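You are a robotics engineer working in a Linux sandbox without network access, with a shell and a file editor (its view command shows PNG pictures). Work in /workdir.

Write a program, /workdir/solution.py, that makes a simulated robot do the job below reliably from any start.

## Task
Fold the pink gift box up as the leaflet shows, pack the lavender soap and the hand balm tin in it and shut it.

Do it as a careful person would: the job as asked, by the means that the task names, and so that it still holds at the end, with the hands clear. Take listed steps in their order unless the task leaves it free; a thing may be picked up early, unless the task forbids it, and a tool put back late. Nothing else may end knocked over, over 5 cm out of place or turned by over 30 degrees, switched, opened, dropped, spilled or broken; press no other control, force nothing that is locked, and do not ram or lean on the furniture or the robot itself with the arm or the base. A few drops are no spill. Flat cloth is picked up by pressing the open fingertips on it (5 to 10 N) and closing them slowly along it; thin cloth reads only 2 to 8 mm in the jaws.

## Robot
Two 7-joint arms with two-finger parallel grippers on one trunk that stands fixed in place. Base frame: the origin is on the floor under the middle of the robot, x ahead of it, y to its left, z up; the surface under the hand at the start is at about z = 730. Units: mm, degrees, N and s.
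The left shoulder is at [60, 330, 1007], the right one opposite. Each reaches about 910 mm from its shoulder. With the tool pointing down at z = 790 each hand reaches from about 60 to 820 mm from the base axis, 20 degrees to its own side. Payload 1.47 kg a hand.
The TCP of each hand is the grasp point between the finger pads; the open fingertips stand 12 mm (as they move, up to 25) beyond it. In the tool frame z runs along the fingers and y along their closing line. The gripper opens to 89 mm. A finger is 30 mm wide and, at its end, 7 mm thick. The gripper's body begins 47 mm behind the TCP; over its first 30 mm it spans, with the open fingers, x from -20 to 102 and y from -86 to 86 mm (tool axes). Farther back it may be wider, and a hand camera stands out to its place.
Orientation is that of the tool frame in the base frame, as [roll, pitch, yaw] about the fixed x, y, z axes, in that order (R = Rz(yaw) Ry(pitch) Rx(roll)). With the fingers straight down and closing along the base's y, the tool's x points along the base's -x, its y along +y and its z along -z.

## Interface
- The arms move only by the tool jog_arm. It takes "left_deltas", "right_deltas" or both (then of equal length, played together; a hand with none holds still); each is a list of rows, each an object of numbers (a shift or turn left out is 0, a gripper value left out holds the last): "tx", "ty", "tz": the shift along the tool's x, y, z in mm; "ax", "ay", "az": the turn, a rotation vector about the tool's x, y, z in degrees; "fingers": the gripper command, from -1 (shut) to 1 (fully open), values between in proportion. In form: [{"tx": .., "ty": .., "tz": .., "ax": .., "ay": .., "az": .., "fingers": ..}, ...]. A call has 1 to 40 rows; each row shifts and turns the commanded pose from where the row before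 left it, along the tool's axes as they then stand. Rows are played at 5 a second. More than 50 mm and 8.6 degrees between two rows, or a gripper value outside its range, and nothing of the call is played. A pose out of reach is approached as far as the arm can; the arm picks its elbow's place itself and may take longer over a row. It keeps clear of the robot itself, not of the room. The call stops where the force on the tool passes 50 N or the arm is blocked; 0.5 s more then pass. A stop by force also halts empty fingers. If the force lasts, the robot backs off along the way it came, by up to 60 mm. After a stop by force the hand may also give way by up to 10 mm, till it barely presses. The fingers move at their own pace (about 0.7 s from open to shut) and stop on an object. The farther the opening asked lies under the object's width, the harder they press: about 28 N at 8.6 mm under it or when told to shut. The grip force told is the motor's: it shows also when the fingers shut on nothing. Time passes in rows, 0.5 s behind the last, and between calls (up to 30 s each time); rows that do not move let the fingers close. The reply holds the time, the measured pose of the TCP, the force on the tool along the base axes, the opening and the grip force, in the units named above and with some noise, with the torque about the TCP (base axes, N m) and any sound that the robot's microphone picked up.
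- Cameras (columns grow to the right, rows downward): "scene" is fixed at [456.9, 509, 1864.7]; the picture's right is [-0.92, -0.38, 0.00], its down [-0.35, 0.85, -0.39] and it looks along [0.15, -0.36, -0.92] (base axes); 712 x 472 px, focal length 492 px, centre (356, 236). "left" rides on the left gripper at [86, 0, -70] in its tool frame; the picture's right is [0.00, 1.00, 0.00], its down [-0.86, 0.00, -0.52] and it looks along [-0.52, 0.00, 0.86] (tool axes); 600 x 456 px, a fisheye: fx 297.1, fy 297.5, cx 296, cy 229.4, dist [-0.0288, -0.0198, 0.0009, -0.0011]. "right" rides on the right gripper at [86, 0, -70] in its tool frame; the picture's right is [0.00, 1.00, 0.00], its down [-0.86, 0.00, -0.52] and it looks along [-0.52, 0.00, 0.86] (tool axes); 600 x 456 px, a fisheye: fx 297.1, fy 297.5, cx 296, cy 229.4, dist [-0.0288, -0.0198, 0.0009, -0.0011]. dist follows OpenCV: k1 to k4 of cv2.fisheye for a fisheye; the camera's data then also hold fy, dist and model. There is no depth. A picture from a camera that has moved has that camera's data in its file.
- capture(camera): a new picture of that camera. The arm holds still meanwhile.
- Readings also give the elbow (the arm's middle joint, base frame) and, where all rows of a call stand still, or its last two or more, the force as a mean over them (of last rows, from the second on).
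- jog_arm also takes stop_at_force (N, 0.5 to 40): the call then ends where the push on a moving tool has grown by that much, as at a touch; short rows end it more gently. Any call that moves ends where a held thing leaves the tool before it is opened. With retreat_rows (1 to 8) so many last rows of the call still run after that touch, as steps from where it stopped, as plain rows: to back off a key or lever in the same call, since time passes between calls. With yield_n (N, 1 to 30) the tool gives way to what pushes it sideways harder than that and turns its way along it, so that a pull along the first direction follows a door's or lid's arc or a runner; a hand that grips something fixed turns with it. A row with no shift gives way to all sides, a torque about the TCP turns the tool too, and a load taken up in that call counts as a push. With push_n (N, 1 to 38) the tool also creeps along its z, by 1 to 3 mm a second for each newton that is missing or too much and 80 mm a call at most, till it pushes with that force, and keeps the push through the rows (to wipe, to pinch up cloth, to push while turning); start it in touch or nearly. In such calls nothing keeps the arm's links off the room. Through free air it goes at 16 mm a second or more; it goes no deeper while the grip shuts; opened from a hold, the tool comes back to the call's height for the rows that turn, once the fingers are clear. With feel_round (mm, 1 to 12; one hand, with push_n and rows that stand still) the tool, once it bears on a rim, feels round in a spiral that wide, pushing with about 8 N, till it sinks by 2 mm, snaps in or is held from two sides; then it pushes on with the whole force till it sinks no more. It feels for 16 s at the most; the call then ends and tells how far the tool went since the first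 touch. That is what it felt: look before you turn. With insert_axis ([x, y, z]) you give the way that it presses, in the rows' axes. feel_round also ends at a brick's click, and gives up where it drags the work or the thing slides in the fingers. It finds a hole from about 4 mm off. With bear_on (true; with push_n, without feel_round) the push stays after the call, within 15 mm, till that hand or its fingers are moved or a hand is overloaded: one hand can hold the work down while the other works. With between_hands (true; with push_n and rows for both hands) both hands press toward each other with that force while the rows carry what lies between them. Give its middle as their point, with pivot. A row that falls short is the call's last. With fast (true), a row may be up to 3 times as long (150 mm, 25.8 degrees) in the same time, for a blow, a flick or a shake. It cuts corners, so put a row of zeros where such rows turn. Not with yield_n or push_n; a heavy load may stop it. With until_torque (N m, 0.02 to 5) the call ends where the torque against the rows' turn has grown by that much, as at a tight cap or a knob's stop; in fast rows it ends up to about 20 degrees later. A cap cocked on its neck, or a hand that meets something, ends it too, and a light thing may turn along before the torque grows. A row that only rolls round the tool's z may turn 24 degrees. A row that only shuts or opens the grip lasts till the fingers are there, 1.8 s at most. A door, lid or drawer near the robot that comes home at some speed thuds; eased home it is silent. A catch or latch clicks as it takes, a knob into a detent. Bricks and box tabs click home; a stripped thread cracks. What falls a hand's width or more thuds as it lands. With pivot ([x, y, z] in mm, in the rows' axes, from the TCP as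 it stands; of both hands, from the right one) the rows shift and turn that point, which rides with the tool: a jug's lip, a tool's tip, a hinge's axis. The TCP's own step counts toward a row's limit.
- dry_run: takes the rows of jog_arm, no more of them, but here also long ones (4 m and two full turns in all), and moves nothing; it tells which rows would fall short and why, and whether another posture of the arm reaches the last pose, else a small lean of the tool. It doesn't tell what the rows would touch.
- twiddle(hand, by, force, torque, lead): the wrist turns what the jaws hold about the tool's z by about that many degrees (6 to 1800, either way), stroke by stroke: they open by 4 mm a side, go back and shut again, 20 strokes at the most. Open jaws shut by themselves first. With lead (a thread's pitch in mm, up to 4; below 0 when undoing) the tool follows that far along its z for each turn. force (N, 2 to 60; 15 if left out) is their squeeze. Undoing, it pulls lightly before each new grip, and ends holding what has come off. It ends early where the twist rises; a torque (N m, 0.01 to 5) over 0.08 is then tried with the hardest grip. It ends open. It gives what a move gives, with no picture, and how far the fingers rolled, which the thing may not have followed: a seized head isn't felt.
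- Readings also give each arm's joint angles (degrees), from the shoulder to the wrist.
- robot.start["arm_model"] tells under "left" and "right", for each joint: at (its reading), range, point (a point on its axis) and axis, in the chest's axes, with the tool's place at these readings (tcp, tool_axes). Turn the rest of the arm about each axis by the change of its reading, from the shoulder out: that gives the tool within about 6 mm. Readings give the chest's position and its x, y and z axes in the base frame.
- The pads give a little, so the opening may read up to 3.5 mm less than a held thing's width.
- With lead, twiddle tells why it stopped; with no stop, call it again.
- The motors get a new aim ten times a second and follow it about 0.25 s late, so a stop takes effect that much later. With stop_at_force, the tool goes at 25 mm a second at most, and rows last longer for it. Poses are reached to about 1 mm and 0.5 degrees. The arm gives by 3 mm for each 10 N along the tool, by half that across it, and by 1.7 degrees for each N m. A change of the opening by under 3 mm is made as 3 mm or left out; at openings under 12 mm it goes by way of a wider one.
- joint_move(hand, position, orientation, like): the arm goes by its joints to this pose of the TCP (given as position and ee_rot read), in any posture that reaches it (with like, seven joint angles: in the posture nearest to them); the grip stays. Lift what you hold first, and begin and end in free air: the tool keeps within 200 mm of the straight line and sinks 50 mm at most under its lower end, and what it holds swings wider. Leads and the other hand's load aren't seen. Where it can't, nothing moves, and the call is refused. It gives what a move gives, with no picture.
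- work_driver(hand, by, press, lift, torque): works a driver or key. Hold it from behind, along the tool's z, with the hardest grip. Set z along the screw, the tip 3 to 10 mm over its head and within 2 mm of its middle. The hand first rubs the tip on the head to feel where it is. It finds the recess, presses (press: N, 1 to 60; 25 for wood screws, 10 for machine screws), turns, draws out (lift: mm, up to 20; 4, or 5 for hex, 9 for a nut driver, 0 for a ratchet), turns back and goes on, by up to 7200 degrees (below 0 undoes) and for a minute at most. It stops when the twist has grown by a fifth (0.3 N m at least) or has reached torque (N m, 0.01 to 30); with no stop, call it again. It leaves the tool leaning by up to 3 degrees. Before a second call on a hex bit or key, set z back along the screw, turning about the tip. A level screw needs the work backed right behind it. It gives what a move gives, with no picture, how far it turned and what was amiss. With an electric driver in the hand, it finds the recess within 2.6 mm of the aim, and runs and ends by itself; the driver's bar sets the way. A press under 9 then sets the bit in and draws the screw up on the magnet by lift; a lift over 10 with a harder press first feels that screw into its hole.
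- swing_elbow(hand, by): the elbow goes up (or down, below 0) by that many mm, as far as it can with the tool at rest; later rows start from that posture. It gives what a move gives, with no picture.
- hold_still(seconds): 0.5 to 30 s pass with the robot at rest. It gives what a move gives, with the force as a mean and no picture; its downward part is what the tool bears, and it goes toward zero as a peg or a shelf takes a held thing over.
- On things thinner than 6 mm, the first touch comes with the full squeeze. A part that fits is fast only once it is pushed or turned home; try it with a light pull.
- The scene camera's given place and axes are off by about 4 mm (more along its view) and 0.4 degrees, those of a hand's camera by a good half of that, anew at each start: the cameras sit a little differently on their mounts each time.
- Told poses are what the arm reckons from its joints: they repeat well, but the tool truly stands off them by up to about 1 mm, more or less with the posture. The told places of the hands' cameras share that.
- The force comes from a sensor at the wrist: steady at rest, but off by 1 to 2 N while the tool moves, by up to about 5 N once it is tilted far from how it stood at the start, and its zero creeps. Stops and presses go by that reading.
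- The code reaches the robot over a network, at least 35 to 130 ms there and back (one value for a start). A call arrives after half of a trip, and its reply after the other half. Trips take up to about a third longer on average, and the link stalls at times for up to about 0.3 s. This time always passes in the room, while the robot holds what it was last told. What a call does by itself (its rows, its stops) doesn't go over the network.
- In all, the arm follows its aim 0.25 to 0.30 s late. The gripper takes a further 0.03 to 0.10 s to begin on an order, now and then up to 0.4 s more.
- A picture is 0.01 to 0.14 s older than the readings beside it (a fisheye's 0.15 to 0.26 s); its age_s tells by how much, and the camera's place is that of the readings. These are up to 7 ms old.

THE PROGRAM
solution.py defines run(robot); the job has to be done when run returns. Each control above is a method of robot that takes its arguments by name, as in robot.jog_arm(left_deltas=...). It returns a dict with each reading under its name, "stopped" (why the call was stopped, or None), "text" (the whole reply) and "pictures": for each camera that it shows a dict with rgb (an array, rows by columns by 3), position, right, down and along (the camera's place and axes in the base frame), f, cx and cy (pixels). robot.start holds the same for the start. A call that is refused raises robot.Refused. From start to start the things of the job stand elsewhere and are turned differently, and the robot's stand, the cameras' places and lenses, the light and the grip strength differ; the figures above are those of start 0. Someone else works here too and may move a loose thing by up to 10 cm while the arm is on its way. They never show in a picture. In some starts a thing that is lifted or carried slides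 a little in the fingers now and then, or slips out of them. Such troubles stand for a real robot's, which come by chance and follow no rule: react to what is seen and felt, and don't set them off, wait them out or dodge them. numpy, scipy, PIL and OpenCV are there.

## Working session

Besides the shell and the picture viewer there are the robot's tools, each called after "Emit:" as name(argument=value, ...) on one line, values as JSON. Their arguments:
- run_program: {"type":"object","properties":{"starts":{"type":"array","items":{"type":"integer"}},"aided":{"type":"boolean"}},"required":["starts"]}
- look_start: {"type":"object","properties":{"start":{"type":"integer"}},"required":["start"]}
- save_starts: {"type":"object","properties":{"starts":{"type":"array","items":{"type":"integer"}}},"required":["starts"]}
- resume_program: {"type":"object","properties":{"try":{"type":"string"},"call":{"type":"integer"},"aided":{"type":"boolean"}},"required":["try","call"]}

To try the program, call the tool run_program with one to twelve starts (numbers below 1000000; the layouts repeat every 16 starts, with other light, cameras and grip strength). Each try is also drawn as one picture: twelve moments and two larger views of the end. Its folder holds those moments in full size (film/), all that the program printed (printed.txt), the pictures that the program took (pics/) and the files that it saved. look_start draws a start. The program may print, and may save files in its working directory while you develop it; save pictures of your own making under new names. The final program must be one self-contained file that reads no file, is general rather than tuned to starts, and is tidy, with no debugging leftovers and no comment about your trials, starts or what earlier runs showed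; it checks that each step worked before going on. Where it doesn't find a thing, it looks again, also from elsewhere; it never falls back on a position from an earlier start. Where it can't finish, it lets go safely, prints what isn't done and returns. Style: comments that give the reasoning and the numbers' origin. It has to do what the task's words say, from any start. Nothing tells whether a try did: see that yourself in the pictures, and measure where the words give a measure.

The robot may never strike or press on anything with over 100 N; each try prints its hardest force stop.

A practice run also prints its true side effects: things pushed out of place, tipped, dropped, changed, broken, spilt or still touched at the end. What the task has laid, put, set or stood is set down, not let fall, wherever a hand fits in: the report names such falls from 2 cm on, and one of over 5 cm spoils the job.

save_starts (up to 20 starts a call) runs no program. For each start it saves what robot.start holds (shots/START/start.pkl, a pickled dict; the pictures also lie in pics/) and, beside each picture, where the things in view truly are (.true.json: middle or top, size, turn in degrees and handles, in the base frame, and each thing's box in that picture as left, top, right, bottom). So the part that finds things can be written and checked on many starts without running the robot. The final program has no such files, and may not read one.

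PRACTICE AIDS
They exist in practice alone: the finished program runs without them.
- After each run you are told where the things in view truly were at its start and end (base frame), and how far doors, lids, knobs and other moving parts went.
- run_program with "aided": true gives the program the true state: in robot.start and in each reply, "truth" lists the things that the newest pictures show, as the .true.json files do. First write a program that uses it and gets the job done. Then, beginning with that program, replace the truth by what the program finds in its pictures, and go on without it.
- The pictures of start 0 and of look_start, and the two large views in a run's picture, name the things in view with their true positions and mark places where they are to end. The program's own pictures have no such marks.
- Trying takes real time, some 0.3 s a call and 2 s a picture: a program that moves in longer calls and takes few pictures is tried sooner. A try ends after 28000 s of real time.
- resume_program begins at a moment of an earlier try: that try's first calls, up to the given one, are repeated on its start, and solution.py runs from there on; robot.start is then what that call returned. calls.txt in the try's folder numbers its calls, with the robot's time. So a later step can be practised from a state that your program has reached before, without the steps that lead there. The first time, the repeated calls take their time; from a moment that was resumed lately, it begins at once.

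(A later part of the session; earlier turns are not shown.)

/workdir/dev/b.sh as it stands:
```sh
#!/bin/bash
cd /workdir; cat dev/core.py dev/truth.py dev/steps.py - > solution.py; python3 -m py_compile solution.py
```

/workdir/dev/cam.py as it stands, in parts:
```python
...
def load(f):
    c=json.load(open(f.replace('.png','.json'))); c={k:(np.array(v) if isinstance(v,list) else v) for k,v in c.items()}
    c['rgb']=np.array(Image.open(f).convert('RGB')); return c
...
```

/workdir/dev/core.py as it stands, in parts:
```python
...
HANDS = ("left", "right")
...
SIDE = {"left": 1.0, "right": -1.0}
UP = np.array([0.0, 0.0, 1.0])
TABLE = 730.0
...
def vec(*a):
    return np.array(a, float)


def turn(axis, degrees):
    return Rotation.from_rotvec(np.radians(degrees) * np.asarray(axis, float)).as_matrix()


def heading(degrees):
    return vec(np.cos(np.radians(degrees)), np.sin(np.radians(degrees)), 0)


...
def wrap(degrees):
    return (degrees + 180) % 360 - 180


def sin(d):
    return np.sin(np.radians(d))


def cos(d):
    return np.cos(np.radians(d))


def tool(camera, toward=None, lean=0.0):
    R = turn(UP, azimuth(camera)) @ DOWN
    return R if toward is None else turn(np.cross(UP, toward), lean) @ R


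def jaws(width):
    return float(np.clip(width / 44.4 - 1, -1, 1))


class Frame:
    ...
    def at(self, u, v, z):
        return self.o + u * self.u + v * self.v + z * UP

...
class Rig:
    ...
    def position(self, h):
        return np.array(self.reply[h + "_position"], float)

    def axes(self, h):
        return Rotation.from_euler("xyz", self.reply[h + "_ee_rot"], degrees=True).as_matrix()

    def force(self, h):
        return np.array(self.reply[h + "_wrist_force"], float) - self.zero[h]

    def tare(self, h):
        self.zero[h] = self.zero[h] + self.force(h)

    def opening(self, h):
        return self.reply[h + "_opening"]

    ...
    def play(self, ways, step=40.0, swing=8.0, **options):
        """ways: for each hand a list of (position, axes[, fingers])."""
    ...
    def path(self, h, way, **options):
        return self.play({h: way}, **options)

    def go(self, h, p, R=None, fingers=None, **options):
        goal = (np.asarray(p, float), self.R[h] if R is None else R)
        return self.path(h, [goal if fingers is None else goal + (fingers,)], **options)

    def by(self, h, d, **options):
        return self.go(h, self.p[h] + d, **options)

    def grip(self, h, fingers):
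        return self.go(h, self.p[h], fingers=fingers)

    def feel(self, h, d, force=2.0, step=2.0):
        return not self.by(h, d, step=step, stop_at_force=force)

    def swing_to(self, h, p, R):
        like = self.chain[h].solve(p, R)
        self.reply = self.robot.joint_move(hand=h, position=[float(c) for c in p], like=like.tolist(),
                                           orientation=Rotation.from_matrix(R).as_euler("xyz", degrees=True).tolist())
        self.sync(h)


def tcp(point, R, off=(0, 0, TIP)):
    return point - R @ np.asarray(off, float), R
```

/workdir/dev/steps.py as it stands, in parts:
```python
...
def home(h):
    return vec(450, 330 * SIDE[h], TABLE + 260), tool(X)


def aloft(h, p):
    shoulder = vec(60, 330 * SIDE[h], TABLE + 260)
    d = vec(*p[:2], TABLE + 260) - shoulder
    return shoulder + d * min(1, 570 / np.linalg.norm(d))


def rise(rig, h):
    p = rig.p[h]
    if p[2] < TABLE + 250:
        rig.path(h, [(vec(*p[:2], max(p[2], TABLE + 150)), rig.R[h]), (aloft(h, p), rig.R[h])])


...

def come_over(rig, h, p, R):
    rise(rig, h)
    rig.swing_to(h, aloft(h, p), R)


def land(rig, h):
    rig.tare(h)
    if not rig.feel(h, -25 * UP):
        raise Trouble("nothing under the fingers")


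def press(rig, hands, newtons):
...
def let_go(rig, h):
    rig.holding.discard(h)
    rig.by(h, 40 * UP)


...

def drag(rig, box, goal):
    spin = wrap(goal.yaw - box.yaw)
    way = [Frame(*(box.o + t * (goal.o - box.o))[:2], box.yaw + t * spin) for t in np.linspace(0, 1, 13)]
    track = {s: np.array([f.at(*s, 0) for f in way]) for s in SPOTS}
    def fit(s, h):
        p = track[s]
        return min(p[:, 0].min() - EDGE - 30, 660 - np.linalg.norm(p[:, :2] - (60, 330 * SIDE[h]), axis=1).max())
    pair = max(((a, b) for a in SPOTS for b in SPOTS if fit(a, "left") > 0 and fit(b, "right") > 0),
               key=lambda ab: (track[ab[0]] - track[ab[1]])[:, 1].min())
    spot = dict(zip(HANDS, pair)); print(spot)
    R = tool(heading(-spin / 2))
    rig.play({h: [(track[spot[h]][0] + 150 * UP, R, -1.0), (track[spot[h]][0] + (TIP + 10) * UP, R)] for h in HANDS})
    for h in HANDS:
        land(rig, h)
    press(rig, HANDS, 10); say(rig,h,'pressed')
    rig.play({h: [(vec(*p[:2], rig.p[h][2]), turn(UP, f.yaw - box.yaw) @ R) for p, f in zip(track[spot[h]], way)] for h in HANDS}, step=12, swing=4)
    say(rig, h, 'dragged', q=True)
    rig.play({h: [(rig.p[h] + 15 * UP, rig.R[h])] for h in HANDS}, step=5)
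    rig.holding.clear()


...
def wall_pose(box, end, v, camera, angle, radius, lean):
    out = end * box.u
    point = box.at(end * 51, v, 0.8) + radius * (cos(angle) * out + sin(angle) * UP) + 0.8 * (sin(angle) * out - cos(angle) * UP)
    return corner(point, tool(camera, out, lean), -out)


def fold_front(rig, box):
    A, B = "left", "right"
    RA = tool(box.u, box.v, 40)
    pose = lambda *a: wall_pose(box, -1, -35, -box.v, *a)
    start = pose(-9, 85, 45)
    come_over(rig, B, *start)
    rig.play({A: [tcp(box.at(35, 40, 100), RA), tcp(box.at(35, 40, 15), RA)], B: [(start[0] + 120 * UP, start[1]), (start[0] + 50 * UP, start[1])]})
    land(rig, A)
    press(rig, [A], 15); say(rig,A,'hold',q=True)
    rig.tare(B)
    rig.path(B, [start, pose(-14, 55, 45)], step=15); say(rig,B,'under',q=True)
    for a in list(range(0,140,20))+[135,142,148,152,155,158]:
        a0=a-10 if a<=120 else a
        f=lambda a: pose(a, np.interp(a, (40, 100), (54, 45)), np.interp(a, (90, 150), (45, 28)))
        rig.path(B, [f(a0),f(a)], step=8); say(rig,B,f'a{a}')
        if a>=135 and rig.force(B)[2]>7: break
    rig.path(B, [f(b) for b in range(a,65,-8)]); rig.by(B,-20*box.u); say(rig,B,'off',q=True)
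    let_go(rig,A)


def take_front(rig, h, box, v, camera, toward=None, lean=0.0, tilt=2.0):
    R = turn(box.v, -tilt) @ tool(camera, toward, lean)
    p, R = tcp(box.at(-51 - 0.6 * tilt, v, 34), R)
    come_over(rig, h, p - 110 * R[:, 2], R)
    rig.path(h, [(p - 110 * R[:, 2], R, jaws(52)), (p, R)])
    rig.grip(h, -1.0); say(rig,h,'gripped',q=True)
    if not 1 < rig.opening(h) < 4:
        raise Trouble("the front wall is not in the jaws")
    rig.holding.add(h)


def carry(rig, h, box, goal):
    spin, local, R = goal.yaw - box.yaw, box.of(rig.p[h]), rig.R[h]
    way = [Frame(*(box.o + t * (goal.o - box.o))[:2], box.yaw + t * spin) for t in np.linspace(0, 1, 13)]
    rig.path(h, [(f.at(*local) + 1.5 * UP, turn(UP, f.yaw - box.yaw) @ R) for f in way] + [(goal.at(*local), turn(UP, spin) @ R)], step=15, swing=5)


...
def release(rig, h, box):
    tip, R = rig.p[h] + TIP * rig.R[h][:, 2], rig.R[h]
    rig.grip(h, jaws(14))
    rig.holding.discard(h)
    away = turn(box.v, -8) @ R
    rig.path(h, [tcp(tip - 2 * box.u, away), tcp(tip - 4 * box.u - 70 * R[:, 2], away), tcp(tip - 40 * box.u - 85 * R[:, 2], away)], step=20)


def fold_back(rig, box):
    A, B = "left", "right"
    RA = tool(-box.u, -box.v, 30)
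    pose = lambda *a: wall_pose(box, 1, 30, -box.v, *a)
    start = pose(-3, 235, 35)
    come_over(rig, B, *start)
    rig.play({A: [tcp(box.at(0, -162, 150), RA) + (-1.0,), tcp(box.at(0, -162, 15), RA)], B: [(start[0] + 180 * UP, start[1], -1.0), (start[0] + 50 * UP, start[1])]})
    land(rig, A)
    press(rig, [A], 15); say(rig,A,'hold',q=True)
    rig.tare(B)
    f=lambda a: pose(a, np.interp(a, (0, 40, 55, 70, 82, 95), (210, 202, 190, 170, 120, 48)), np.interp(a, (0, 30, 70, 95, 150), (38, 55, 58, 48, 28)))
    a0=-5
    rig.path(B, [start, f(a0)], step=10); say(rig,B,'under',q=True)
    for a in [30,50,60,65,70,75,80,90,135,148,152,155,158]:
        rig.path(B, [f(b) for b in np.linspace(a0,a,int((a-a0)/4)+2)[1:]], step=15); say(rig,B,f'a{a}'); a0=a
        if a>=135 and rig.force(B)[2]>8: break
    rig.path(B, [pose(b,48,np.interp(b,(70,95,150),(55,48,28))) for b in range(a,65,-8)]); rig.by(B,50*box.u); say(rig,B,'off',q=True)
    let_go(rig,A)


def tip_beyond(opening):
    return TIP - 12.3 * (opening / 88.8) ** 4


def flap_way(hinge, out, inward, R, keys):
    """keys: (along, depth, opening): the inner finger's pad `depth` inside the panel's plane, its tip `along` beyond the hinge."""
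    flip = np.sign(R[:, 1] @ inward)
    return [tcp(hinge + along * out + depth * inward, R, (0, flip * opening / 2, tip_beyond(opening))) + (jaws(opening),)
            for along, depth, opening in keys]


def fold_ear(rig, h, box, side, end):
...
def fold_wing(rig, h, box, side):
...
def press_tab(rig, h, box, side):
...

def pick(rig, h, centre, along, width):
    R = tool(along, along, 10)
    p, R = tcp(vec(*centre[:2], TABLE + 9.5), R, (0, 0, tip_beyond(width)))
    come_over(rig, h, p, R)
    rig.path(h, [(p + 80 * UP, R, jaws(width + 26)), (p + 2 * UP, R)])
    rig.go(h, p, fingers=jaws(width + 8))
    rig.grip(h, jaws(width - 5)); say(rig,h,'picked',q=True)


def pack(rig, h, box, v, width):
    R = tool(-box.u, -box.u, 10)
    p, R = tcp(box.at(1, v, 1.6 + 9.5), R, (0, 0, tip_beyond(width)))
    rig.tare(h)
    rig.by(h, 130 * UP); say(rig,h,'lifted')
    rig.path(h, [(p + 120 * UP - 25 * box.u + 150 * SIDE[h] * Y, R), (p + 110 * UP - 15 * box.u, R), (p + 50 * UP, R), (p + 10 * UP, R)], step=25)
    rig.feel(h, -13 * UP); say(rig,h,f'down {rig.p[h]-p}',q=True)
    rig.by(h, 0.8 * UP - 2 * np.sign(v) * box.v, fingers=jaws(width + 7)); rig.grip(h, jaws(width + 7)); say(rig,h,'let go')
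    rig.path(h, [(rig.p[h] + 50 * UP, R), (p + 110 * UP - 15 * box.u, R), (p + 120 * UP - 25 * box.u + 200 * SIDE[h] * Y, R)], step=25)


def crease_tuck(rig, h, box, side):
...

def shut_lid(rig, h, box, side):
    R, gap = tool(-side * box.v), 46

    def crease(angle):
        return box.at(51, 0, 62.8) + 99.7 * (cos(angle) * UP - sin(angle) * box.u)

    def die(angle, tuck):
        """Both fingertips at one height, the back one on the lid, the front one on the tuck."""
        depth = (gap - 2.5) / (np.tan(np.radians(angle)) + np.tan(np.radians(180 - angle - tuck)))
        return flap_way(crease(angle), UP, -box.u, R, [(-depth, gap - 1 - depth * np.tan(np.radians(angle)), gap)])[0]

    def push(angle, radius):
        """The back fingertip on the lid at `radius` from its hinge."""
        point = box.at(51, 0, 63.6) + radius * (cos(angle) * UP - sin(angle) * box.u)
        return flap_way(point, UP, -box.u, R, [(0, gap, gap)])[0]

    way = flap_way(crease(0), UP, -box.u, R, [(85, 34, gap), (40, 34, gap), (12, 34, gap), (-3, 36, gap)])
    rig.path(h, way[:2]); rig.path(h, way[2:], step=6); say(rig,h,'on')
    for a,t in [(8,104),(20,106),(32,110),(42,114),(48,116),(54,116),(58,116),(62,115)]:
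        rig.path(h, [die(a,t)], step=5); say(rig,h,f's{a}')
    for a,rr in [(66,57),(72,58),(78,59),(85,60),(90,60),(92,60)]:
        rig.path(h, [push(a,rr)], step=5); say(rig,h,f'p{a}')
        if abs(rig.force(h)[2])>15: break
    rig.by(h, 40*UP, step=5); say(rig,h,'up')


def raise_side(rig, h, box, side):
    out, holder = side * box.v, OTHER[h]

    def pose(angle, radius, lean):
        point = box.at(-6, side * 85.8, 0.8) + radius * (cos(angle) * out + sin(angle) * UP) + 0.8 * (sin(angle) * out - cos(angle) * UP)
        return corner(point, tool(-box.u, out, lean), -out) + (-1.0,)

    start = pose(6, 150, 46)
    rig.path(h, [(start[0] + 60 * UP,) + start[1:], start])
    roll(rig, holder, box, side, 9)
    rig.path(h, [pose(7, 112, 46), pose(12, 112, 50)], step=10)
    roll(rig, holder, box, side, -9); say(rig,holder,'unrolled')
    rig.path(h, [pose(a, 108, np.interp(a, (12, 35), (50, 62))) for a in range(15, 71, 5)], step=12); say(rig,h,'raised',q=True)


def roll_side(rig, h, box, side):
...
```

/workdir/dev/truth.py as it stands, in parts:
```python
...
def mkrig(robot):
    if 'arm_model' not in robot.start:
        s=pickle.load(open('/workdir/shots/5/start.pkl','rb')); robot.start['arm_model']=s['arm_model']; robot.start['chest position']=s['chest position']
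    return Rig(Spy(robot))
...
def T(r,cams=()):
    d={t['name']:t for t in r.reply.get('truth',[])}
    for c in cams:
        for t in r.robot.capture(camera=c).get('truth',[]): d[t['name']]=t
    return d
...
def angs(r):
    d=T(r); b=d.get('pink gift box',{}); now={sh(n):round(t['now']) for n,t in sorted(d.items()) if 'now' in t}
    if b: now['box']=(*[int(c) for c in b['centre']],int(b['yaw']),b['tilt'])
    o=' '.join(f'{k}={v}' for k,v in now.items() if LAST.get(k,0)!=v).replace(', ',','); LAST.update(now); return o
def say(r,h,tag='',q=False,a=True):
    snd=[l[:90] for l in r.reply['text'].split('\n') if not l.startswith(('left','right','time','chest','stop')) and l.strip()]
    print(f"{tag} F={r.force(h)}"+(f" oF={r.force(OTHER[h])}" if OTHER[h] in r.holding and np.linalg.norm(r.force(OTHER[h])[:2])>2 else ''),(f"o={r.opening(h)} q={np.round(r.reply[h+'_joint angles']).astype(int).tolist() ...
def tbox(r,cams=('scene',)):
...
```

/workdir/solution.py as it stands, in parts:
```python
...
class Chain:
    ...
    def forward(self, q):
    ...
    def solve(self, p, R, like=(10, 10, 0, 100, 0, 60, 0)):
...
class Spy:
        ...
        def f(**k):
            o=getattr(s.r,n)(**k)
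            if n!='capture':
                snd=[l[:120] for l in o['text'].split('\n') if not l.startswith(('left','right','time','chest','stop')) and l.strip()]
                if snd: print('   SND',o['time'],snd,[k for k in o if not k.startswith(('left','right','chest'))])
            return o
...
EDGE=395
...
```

View /workdir/dev/a.png

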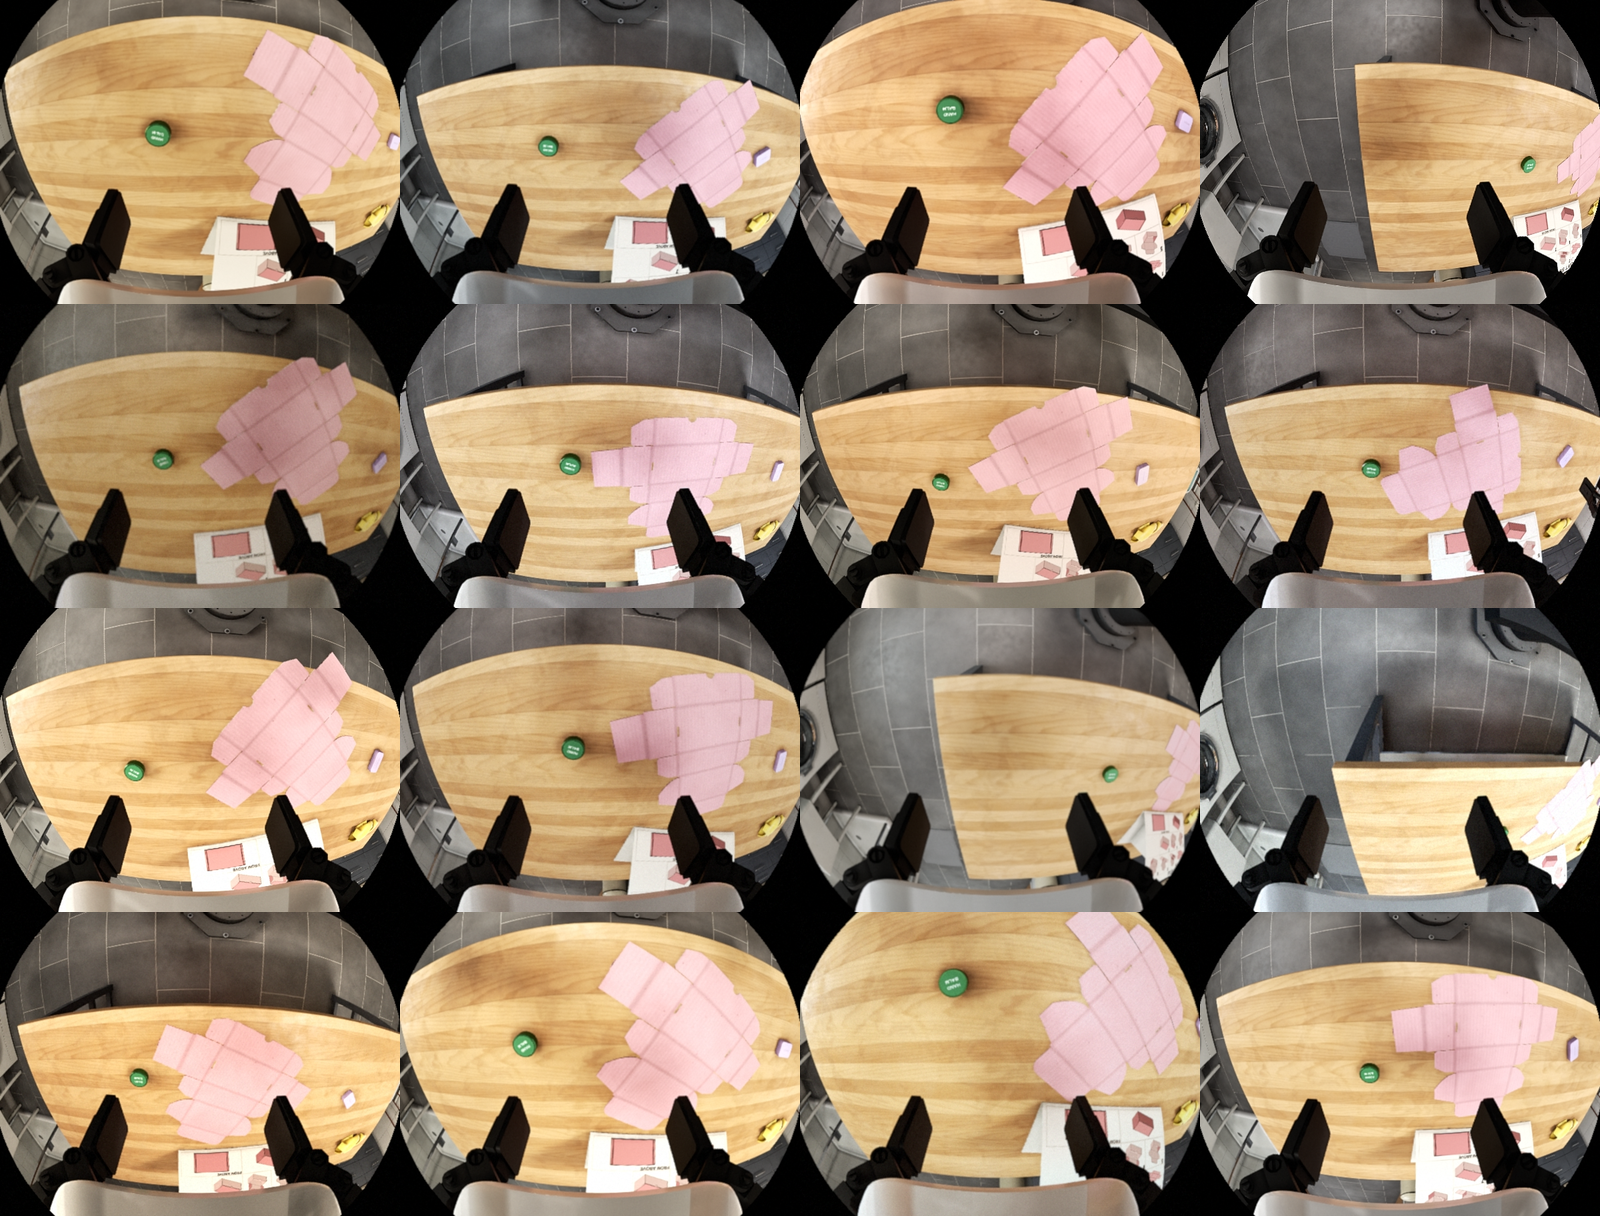

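```bash
cd /workdir; python3 - <<'E'
import numpy as np
s=lambda d:np.sin(np.radians(d));c=lambda d:np.cos(np.radians(d));tn=lambda d:np.tan(np.radians(d))
D=[(20,106,17,104),(32,110,28,107),(42,114,38,110),(48,116,43,111),(54,116,49,109),(58,116,53,109),(62,115,57,108)]
gap=46
for a,t,A,Tt in D:
    A+=1
    cr=np.array([99.7*s(a),99.7*c(a)]) # forward, up
    d=(gap-2.5)/(tn(a)+tn(180-a-t))
    P=cr+[gap-1-d*tn(a),-d]; Q=P-[gap,0]
    C=np.array([99.7*s(A),99.7*c(A)])
    nl=np.array([-c(A),s(A)]); nt=np.array([-c(A+Tt),s(A+Tt)])
    print(a,'back finger off lid %.1f'%(Q@nl-.8),nl.round(2),' front finger off tuck %.1f'%((P-C)@nt-.8),nt.round(2),'lever',round((P-C)@[s(A+Tt),c(A+Tt)]))
E
```

```text
20 back finger off lid -2.4 [-0.95  0.31]  front finger off tuck -2.2 [0.53 0.85] lever 47
32 back finger off lid -3.2 [-0.87  0.48]  front finger off tuck -2.4 [0.72 0.69] lever 45
42 back finger off lid -3.0 [-0.78  0.63]  front finger off tuck -2.2 [0.86 0.52] lever 41
48 back finger off lid -3.8 [-0.72  0.69]  front finger off tuck -2.2 [0.91 0.42] lever 39
54 back finger off lid -3.8 [-0.64  0.77]  front finger off tuck -2.8 [0.93 0.36] lever 35
58 back finger off lid -3.8 [-0.59  0.81]  front finger off tuck -2.2 [0.96 0.29] lever 32
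62 back finger off lid -3.9 [-0.53  0.85]  front finger off tuck -1.7 [0.97 0.24] lever 29
```

```bash
cd /workdir; cp dev/steps.py dev/steps_old.py; python3 - <<'E'
s=open('dev/steps.py').read()
def rep(name,nxt,new):
    global s
    a=s.index('def '+name+'('); b=s.index(nxt,a+5) if nxt else len(s)
    s=s[:a]+new+'\n\n'+s[b:]
rep('home','def aloft','''def watch(h, target, bearing=0.0):
    eye = vec(*target[:2], TABLE + 400) + (vec(-40, 170, 0) if h == "left" else vec(70, -170, 0))
    z = vec(*target[:2], TABLE) - eye
    z /= np.linalg.norm(z)
    y = np.cross(z, heading(bearing))
    y /= np.linalg.norm(y)
    R = np.c_[np.cross(y, z), y, z] @ turn((0, 1, 0), 14)
    return eye - R @ (86, 0, -70), R
''')
rep('go_home','def come_over','''def stand_by(rig, h, target, bearing=0.0):
    p, R = watch(h, target, bearing)
    if np.linalg.norm(rig.p[h] - p) > 30 or np.abs(rig.R[h] - R).max() > 0.1:
        rise(rig, h)
        rig.swing_to(h, p, R)
''')
s=s.replace('def drag(rig, box, goal):','def drag(rig, box, goal, edge):').replace('p[:, 0].min() - EDGE - 30','p[:, 0].min() - edge - 30')
s=s.replace("""    R = tool(heading(-spin / 2))
    rig.play({h: [(track[spot[h]][0] + 150 * UP, R, -1.0), (track""","""    R = tool(heading(-spin / 2))
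    rig.play({h: [(track[spot[h]][0] + 150 * UP, R, -1.0), (track""")
rep('fold_front','def take_front','''def overfold(rig, h, pose, angle):
    for angle in range(angle, 161, 3):
        rig.path(h, [pose(angle)])
        if rig.force(h)[2] > 6:
            break
    say(rig,h,f'top{angle}')
    rig.path(h, [pose(angle)] * 36); say(rig,h,'held')
    return angle


def fold_front(rig, box):
    A, B = "left", "right"
    RA = tool(box.u, box.v, 40)
    pose = lambda *a: wall_pose(box, -1, -35, -box.v, *a)
    arc = lambda a: pose(a, np.interp(a, (40, 100), (54, 45)), np.interp(a, (90, 150), (45, 28)))
    start = pose(-9, 85, 45)
    come_over(rig, B, *start)
    rig.play({A: [tcp(box.at(35, 40, 100), RA) + (-1.0,), tcp(box.at(35, 40, 15), RA)], B: [(start[0] + 120 * UP, start[1], -1.0), (start[0] + 50 * UP, start[1])]})
    land(rig, A)
    press(rig, [A], 15); say(rig,A,'hold',q=True)
    rig.tare(B)
    rig.path(B, [start, pose(-14, 55, 45)], step=15); say(rig,B,'under',q=True)
    rig.path(B, [arc(a) for a in range(-10, 141, 6)], step=8)
    top = overfold(rig, B, arc, 143)
    rig.path(B, [arc(a) for a in range(top, 65, -8)] + [(arc(70)[0] - 20 * box.u, arc(70)[1])]); say(rig,B,'off')
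    let_go(rig, A)
''')
rep('fold_back','def tip_beyond','''def fold_back(rig, box):
    A, B = "left", "right"
    RA = tool(-box.u, -box.v, 30)
    pose = lambda *a: wall_pose(box, 1, 30, -box.v, *a)
    arc = lambda a: pose(a, np.interp(a, (0, 40, 55, 70, 82, 95), (210, 202, 190, 170, 120, 48)), np.interp(a, (0, 30, 70, 95, 150), (38, 55, 58, 48, 28)))
    start = pose(-3, 235, 35)
    come_over(rig, B, *start)
    rig.play({A: [tcp(box.at(0, -162, 150), RA) + (-1.0,), tcp(box.at(0, -162, 15), RA)], B: [(start[0] + 180 * UP, start[1], -1.0), (start[0] + 50 * UP, start[1])]})
    land(rig, A)
    press(rig, [A], 15); say(rig,A,'hold',q=True)
    rig.tare(B)
    rig.path(B, [start, arc(-5)], step=10); say(rig,B,'under',q=True)
    rig.path(B, [arc(a) for a in range(-1, 141, 3)], step=15)
    top = overfold(rig, B, arc, 143)
    back = [pose(a, 48, np.interp(a, (70, 95, 150), (55, 48, 28))) for a in np.linspace(top, 70, 11)]
    rig.path(B, back + [(back[-1][0] + 50 * box.u, back[-1][1])]); say(rig,B,'off')
    let_go(rig, A)
''')
rep('pick','def pack','''def pick(rig, h, centre, along, width):
    R = tool(along, along, 10)
    p, R = tcp(vec(*centre[:2], TABLE + 9.5), R, (0, 0, tip_beyond(width)))
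    come_over(rig, h, p, R)
    rig.path(h, [(p + 110 * UP, R, jaws(width + 26))]); snap(rig,'prepick',[h])
    rig.path(h, [(p + 2 * UP, R)])
    rig.go(h, p, fingers=jaws(width + 8))
    rig.grip(h, jaws(width - 5)); say(rig,h,'picked',q=True); snap(rig,'picked',[h])


def park(rig, h, spot, width):
    R = tool(X, X, 10)
    p, R = tcp(vec(*spot, TABLE + 9.5), R, (0, 0, tip_beyond(width)))
    rig.path(h, [(rig.p[h] + 12 * UP, rig.R[h]), (p + 12 * UP, R)], step=25)
    rig.tare(h)
    rig.feel(h, -16 * UP)
    rig.by(h, 0.8 * UP, fingers=jaws(width + 20))
    rig.path(h, [(rig.p[h], R)] * 2 + [(rig.p[h] + 60 * UP, R)])
''')
rep('shut_lid','def raise_side','''def shut_lid(rig, h, box):
    R, gap = tool(SIDE[h] * Y), 46

    def lid(angle, radius):
        return box.at(51, 0, 62.8) + radius * (cos(angle) * UP - sin(angle) * box.u)

    def die(angle, tuck):
        """Both fingertips at one height, the back one on the lid, the front one on the tuck."""
        slope = np.tan(np.radians(angle))
        depth = (gap + 0.5) / (slope + np.tan(np.radians(180 - angle - tuck)))
        return flap_way(lid(angle, 99.7), UP, -box.u, R, [(-depth - 2.6, gap - 0.5 - depth * slope + 1, gap)])[0]

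    def push(angle, radius):
        """The back fingertip on the lid at `radius` from its hinge."""
        return flap_way(lid(angle, radius), UP, -box.u, R, [(-1.8, gap + 1.5, gap)])[0]

    way = flap_way(lid(0, 99.7), UP, -box.u, R, [(85, 34, gap), (40, 34, gap), (12, 34, gap), (-3, 36, gap)])
    come_over(rig, h, *way[0][:2])
    rig.path(h, way[:2]); rig.path(h, way[2:], step=6); say(rig,h,'on')
    for a,t in [(8,100),(20,104),(32,108),(42,113),(48,116),(54,116),(58,116),(62,114)]:
        rig.path(h, [die(a,t)], step=5); a>45 and say(rig,h,f's{a}')
    for a,rr in [(66,53),(72,54),(78,55),(85,56),(90,56),(91.5,56)]:
        rig.path(h, [push(a,rr)], step=5); say(rig,h,f'p{a}')
    rig.path(h, [push(91.5,56)]*40)
    rig.by(h, 40*UP, step=5); say(rig,h,'up')
''')
s=s.replace("vec(*p[:2], TABLE + 260)","vec(*p[:2], TABLE + 280)").replace("330 * SIDE[h], TABLE + 260)","330 * SIDE[h], TABLE + 280)")
open('dev/steps.py','w').write(s)
E
cat >> dev/truth.py <<'E'
LOOKS=[]
def snap(r,tag,cams):
    views=[];tr={}
    for c in cams:
        o=r.robot.capture(camera=c); v=dict(o['pictures'][c]); v['name']=c
        if c in HANDS: v['p'],v['R'],v['opening']=r.position(c),r.axes(c),r.opening(c)
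        views.append(v)
        for t in o.get('truth',[]): tr[t['name']]=t
    LOOKS.append(dict(tag=tag,views=views,truth=tr,time=r.reply['time'])); r.reply['truth']=list(tr.values())
    pickle.dump(LOOKS,open('looks.pkl','wb'))
    return tr
def look(r,tag,target,bearing=0):
    for h in HANDS:
        if h not in r.holding: stand_by(r,h,target,bearing*SIDE[h])
    tr=snap(r,tag,['left','right','scene']); print('LOOK',tag,r.reply['time'],angs(r))
    return tbox(r,())
E
cat > dev/m1.py <<'E'
def run(robot):
    r=mkrig(robot); A,B='left','right'
    edge={594:452,568:395,559:395,591:452}[int([t for t in robot.start['truth'] if t['name']=='pink gift box'][0]['centre'][0])]
    box=look(r,'survey',(600,0))
    for b in (70,-70): look(r,'cal',box.at(60,0,0),b)
    tr=T(r); spots={}
    for h,n,w in ((A,'lavender soap',46),(B,'hand balm tin',45)):
        t=tr[n]; spots[h]=(edge+130,450*SIDE[h])
        pick(r,h,t['centre'],heading((t['yaw']+90)%180-90) if h==A else X,w); park(r,h,spots[h],w)
    goal=Frame(edge+72,0,0)
    for i in range(4):
        box=look(r,'flat',box.at(60,0,0) if i==0 else goal.at(60,0,0))
        if abs(box.o[0]-goal.o[0])<6 and abs(box.o[1])<30 and abs(wrap(box.yaw))<3: break
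        drag(r,box,goal,edge)
    fold_front(r,box)
    box=look(r,'front',box.at(60,0,0))
    goal=Frame(min(edge+200,640),-30,180)
    take_front(r,B,box,-40,-box.v); carry(r,B,box,goal); release(r,B,goal)
    box=look(r,'turned',goal.at(60,0,0))
    fold_back(r,box)
    box=look(r,'back',box.o)
    goal=Frame(np.clip(525,edge+105,edge+170),0,box.yaw+wrap(180-box.yaw))
    def hold(h,box,tilt=2.0): take_front(r,h,box,-25*SIDE[h],SIDE[h]*box.v,-SIDE[h]*box.v,42,tilt)
    def side_on(h,box): come_over(r,h,box.at(0,-200*SIDE[h],0),tool(SIDE[h]*box.v,-SIDE[h]*box.v,62))
    hold(B,box); carry(r,B,box,goal)
    box=look(r,'held',goal.o)
    side_on(A,box); fold_ear(r,A,box,-1,-1); fold_ear(r,A,box,-1,1)
    release(r,B,box); box=look(r,'ears1',box.o)
    hold(A,box); box=look(r,'held',box.o)
    side_on(B,box); fold_ear(r,B,box,1,-1); fold_ear(r,B,box,1,1)
    box=look(r,'ears2',box.o)
    raise_side(r,B,box,1); roll_side(r,B,box,1)
    release(r,A,box); box=look(r,'side1',box.o)
    hold(B,box); box=look(r,'held',box.o)
    raise_side(r,A,box,-1); roll_side(r,A,box,-1)
    release(r,B,box); box=look(r,'side2',box.o)
    for h in HANDS: come_over(r,h,box.at(0,-130*SIDE[h],0),tool(SIDE[h]*box.v,-SIDE[h]*box.v,15)); press_tab(r,h,box,-SIDE[h]); stand_by(r,h,box.o)
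    for h,w,v in ((A,46,-27),(B,45,30)):
        box=look(r,'rigid',box.o)
        pick(r,h,spots[h],X,w); pack(r,h,box,v,w)
    box=look(r,'packed',box.o)
    hold(B,box,0); box=look(r,'held',box.o); side_on(A,box)
    crease_tuck(r,A,box,-1); fold_wing(r,A,box,-1)
    release(r,B,box); box=look(r,'wing1',box.o)
    hold(A,box,0); side_on(B,box); fold_wing(r,B,box,1)
    release(r,A,box); box=look(r,'wing2',box.o)
    shut_lid(r,B,box)
    box=look(r,'shut',box.o)
E
dev/b.sh < dev/m1.py
```

```text
(no output)
```

Emit:
run_program(starts=[0], aided=true)

```text
start 0: the program crashed; ended at 9 s after 7 calls; force stops 0; side effects: none; picture: runs/039_start0/film.png
truly, at the start (base frame, mm): pink gift box middle [594.0, 81.0, 731.0], turned -114.0 degrees; lavender soap middle [651.0, 395.0, 739.0], turned -95.0 degrees; pink gift box inside top [597.0, 79.0, 732.0], turned -114.0 degrees; hand balm tin middle [649.0, -275.0, 739.0], turned -105.0 degrees; pink gift box right inner wall middle [519.0, -86.0, 731.0], turned to -0.0 degrees (shut 90.0, open 0.0); pink gift box right wall top middle [532.0, -56.0, 731.0], turned to -0.0 degrees (shut 90.0, open 0.0); pink gift box right back ear middle [623.0, -49.0, 731.0], turned to 0.0 degrees (shut 90.0, open 0.0); pink gift box right lid wing middle [701.0, -78.0, 731.0], turned to 0.0 degrees (shut 90.0, open 0.0); pink gift box right outer wall middle [546.0, -26.0, 731.0], turned to -0.0 degrees (shut 90.0, open 0.0); pink gift box right front ear middle [477.0, 17.0, 731.0], turned to -0.0 degrees (shut 90.0, open 0.0); pink gift box back wall middle [668.0, 47.0, 731.0], turned to -0.0 degrees (shut 90.0, open 0.0); pink gift box lid middle [742.0, 14.0, 731.0], turned to -0.0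 degrees (shut 90.0, open 0.0); pink gift box tuck flap middle [813.0, -18.0, 731.0], turned to -0.0 degrees (shut 90.0, open 0.0); pink gift box front wall middle [519.0, 114.0, 731.0], turned to 0.0 degrees (shut 90.0, open 0.0); pink gift box left lid wing middle [784.0, 105.0, 731.0], turned to 0.0 degrees (shut 90.0, open 0.0); pink gift box left back ear middle [710.0, 144.0, 731.0], turned to 0.0 degrees (shut 90.0, open 0.0)
truly, at the end (base frame, mm): pink gift box middle [594.0, 81.0, 731.0], turned -114.0 degrees; lavender soap middle [651.0, 395.0, 739.0], turned -95.0 degrees; pink gift box inside top [597.0, 79.0, 732.0], turned -114.0 degrees; hand balm tin middle [649.0, -275.0, 739.0], turned -105.0 degrees; pink gift box right inner wall middle [519.0, -86.0, 731.0], turned to -0.0 degrees (shut 90.0, open 0.0); pink gift box right back ear middle [623.0, -49.0, 731.0], turned to 0.0 degrees (shut 90.0, open 0.0); pink gift box right wall top middle [532.0, -56.0, 731.0], turned to -0.0 degrees (shut 90.0, open 0.0); pink gift box left outer wall middle [642.0, 188.0, 731.0], turned to -0.0 degrees (shut 90.0, open 0.0); pink gift box front wall middle [519.0, 114.0, 731.0], turned to 0.0 degrees (shut 90.0, open 0.0); pink gift box left front ear middle [564.0, 210.0, 731.0], turned to -0.0 degrees (shut 90.0, open 0.0); pink gift box right outer wall middle [546.0, -26.0, 731.0], turned to -0.0 degrees (shut 90.0, open 0.0); pink gift box right lid wing middle [701.0, -78.0, 731.0], turned to 0.0 degrees (shut 90.0, open 0.0); pink gift box left wall top middle [655.0, 218.0, 731.0], turned to -0.0 degrees (shut 90.0, open 0.0); pink gift box back wall middle [668.0, 47.0, 731.0], turned to -0.0 degrees (shut 90.0, open 0.0); pink gift box left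 back ear middle [710.0, 144.0, 731.0], turned to 0.0 degrees (shut 90.0, open 0.0); pink gift box left inner wall middle [669.0, 248.0, 731.0], turned to -0.0 degrees (shut 90.0, open 0.0)
truly, parts that move: pink gift box right inner wall turns from 90 (shut) to 0 (open) degrees: -0 at the start, -0 to -0 on the way, -0 at the end; pink gift box right wall top turns from 90 (shut) to 0 (open) degrees: -0 at the start, -0 to -0 on the way, -0 at the end; pink gift box right back ear turns from 90 (shut) to 0 (open) degrees: 0 at the start, 0 to 0 on the way, 0 at the end; pink gift box right lid wing turns from 90 (shut) to 0 (open) degrees: 0 at the start, 0 to 0 on the way, 0 at the end; pink gift box right outer wall turns from 90 (shut) to 0 (open) degrees: -0 at the start, -0 to -0 on the way, -0 at the end; pink gift box right front ear turns from 90 (shut) to 0 (open) degrees: -0 at the start, -0 to -0 on the way, -0 at the end; pink gift box back wall turns from 90 (shut) to 0 (open) degrees: -0 at the start, -0 to -0 on the way, -0 at the end; pink gift box lid turns from 90 (shut) to 0 (open) degrees: -0 at the start, -0 to -0 on the way, -0 at the end
LOOK survey 6.8 box=(594,81,731,-114,0)
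Traceback (most recent call last):
  File "solution.py", line 580, in run
    for b in (70,-70): look(r,'cal',box.at(60,0,0),b)
                       ~~~~^^^^^^^^^^^^^^^^^^^^^^^^^^
  File "solution.py", line 257, in look
    if h not in r.holding: stand_by(r,h,target,bearing*SIDE[h])
                           ~~~~~~~~^^^^^^^^^^^^^^^^^^^^^^^^^^^^
  File "solution.py", line 289, in stand_by
    rig.swing_to(h, p, R)
    ~~~~~~~~~~~~^^^^^^^^^
  File "solution.py", line 194, in swing_to
    self.reply = self.robot.joint_move(hand=h, position=[float(c) for c in p], like=like.tolist(),
                 ~~~~~~~~~~~~~~~~~~~~~^^^^^^^^^^^^^^^^^^^^^^^^^^^^^^^^^^^^^^^^^^^^^^^^^^^^^^^^^^^^
  File "solution.py", line 211, in f
    o=getattr(s.r,n)(**k)
Refused: it found no way there; nothing moved
```

```bash
cd /workdir; cat runs/039_start0/calls.txt; cat > dev/t.py <<'E'
import pickle,sys; sys.path.insert(0,'/workdir')
from solution import *
s=pickle.load(open('shots/0/start.pkl','rb'))
for h in HANDS:
    c=Chain(s['arm_model'][h],np.array(s['chest position']))
    print(c.limits.tolist())
    for tx,ty in ((600,0),(649,57),(680,-60),(540,-110)):
      for b in (0,70,-70):
        p,R=watch(h,(tx,ty),b*SIDE[h]); q=c.solve(p,R); f=c.forward(q)
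        print(h,tx,ty,b,p,'err %.1f'%np.linalg.norm(f[0]-p),q.round(),'wrist',f[2][5])
E
python3 dev/t.py
```

```text
1 3.2 s joint_move
2 6.8 s joint_move
3 6.8 s capture
4 6.9 s capture
5 6.9 s capture
6 9.2 s joint_move
[[-175.0, 175.0], [-116.0, 118.0], [-175.0, 175.0], [-3.0, 181.0], [-175.0, 175.0], [-95.0, 178.0], [-175.0, 175.0]]
left 600 0 0 [ 501.9  133.1 1043.1] err 0.0 [ 16. -17.   3. 132.  23.  41.   9.] wrist [ 349.7  225.9 1229.9]
left 600 0 70 [ 541.8   78.3 1070.3] err 0.0 [ 19.   1.   7. 103.   4.  62.  94.] wrist [ 428.8  150.3 1291.1]
left 600 0 -70 [ 546.   192.3 1022.3] err 0.0 [ 10.  -4.  -7. 121.  42.  58. -88.] wrist [ 432.   313.1 1220. ]
left 649 57 0 [ 550.9  190.1 1043.1] err 0.0 [ 12. -10.  -2. 125.  25.  45.  -1.] wrist [ 397.8  270.6 1234.8]
left 649 57 70 [ 590.8  135.3 1070.3] err 0.0 [17.  6.  1. 97.  7. 64. 85.] wrist [ 473.7  196.5 1292.2]
left 649 57 -70 [ 595.   249.3 1022.3] err 0.0 [ -3.   6.  -2. 109.  42.  64. -92.] wrist [ 482.8  365.7 1223.7]
left 680 -60 0 [ 581.9   73.1 1043.1] err 0.0 [ 16.   1.   7. 113.  19.  40.  15.] wrist [ 431.3  173.  1227.5]
left 680 -60 70 [ 621.8   18.3 1070.3] err 0.0 [31. 22. -4. 75.  6. 69. 95.] wrist [ 509.6   91.9 1291. ]
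left 680 -60 -70 [ 626.   132.3 1022.3] err 0.0 [ -0.  12.  10. 102.  39.  55. -80.] wrist [ 510.   261.1 1213.7]
left 540 -110 0 [ 441.9   23.1 1043.1] err 0.0 [ 21. -18.  15. 133.  18.  36.  29.] wrist [ 297.7  139.5 1222.9]
left 540 -110 70 [ 481.8  -31.7 1070.3] err 0.0 [ 28.   3.  12. 101.  -0.  62. 110.] wrist [ 380.5   58.3 1290.2]
left 540 -110 -70 [ 486.    82.3 1022.3] err 0.0 [ 25. -12.  -4. 130.  42.  45. -75.] wrist [ 369.4  216.7 1209.5]
[[-175.0, 175.0], [-116.0, 118.0], [-175.0, 175.0], [-3.0, 181.0], [-175.0, 175.0], [-95.0, 178.0], [-175.0, 175.0]]
right 600 0 0 [ 590.2 -139.9 1059.1] err 0.0 [ 9.  8.  3. 97. 23. 67.  5.] wrist [ 494.1 -240.1 1276.8]
right 600 0 70 [ 635.7  -78.8 1077.1] err 0.0 [21. 39. -3. 44. 13. 99. 90.] wrist [ 584.3 -146.1 1321.1]
right 600 0 -70 [ 628.5 -193.1 1029.8] err 0.0 [-10.  22.  13.  85.  32.  78. -71.] wrist [ 566.8 -332.1 1238.5]
right 649 57 0 [ 639.2  -82.9 1059.1] err 0.0 [11. 21.  7. 80. 19. 68. 12.] wrist [ 544.5 -191.7 1273.3]
right 649 57 70 [ 684.7  -21.8 1077.1] err 50.0 [ 21.  60.   7.  11.   5. 109.  97.] wrist [ 595.4 -115.9 1296.5]
right 649 57 -70 [ 677.5 -136.1 1029.8] err 0.0 [ -8.  35.  21.  68.  24.  78. -61.] wrist [ 615.4 -285.9 1230.7]
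right 680 -60 0 [ 670.2 -199.9 1059.1] err 0.0 [ 1. 23.  4. 75. 22. 75.  1.] wrist [ 573.8 -295.  1278.9]
right 680 -60 70 [ 715.7 -138.8 1077.1] err 46.3 [ 8. 44. 12. 39.  1. 98. 87.] wrist [ 618.4 -207.1 1299.1]
right 680 -60 -70 [ 708.5 -253.1 1029.8] err 0.0 [-16.  46.  22.  49.  20.  91. -65.] wrist [ 646.3 -398.1 1234.2]
right 540 -110 0 [ 530.2 -249.9 1059.1] err 0.0 [  6.  -6.  -7. 112.  24.  70.  -7.] wrist [ 434.3 -335.4 1283.1]
right 540 -110 70 [ 575.7 -188.8 1077.1] err 0.0 [14. 14. -5. 82. 11. 88. 79.] wrist [ 520.9 -242.6 1323.7]
right 540 -110 -70 [ 568.5 -303.1 1029.8] err 0.0 [-12.  12.  -1.  96.  34.  85. -84.] wrist [ 511.1 -427.8 1248.5]
```

```bash
cd /workdir; python3 - <<'E'
s=open('dev/steps.py').read()
a=s.index('def watch('); b=s.index('def aloft')
s=s[:a]+'''def watch(h, target, bearing=0.0):
    eye = vec(*target[:2], TABLE + 400) + (vec(60, 170, 0) if h == "left" else vec(-30, -170, 0))
    while True:
        z = vec(*target[:2], TABLE) - eye
        z /= np.linalg.norm(z)
        y = np.cross(z, heading(bearing))
        y /= np.linalg.norm(y)
        R = np.c_[np.cross(y, z), y, z] @ turn((0, 1, 0), 14)
        p = eye - R @ (86, 0, -70)
        arm = p - 270 * R[:, 2] - vec(60, 330 * SIDE[h], 1007)
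        if np.linalg.norm(arm) < 590:
            return p, R
        eye[:2] -= 10 * arm[:2] / np.linalg.norm(arm[:2])


'''+s[b:]
open('dev/steps.py','w').write(s)
E
dev/b.sh < dev/m1.py; python3 dev/t.py | grep -v "^\[" | cut -c1-100 | awk 'NR%2'
```

```text
left 600 0 0 [ 582.   139.2 1057.5] err 0.0 [ 10.   5.   2. 101.  23.  64.   5.] wrist [ 480.4  238.
left 600 0 -70 [ 598.   191.6 1026.3] err 0.0 [ -4.  11.   5. 100.  37.  71. -78.] wrist [ 516.9  32
left 649 57 70 [ 583.9  157.9 1074.7] err 0.0 [ 13.   2.   1. 101.  11.  62.  80.] wrist [ 461.5  22
left 680 -60 0 [ 615.    88.  1049.7] err 0.0 [ 13.   9.   6. 101.  23.  51.  10.] wrist [ 483.7  19
left 680 -60 -70 [ 633.4  136.5 1022.4] err 0.0 [ -2.  14.  11.  99.  39.  57. -79.] wrist [ 522.1  
left 540 -110 70 [ 499.9   10.4 1080.2] err 0.0 [ 22.   1.  11. 102.  10.  62.  98.] wrist [ 402.3  
right 600 0 0 [ 509.8 -133.6 1044.3] err 0.0 [ 16. -15.   2. 129.  23.  43.   9.] wrist [ 362.3 -226
right 600 0 -70 [ 553.3 -192.3 1022.7] err 0.0 [  8.  -2.  -5. 118.  42.  60. -87.] wrist [ 444.  -3
right 649 57 70 [ 561.1  -42.3 1073.1] err 0.0 [ 23.   4.   6. 101.   4.  55.  96.] wrist [ 432.2 -1
right 680 -60 0 [ 589.8 -193.6 1044.3] err 0.0 [ 10.  -2.  -1. 115.  26.  48.  -2.] wrist [ 441.6 -2
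right 680 -60 -70 [ 633.3 -252.3 1022.7] err 0.0 [ -9.  14.   5.  98.  39.  67. -89.] wrist [ 524.8 
right 540 -110 70 [ 490.2 -188.3 1070.8] err 0.0 [  5. -15.   9. 118.  11.  65.  79.] wrist [ 376.9 
```

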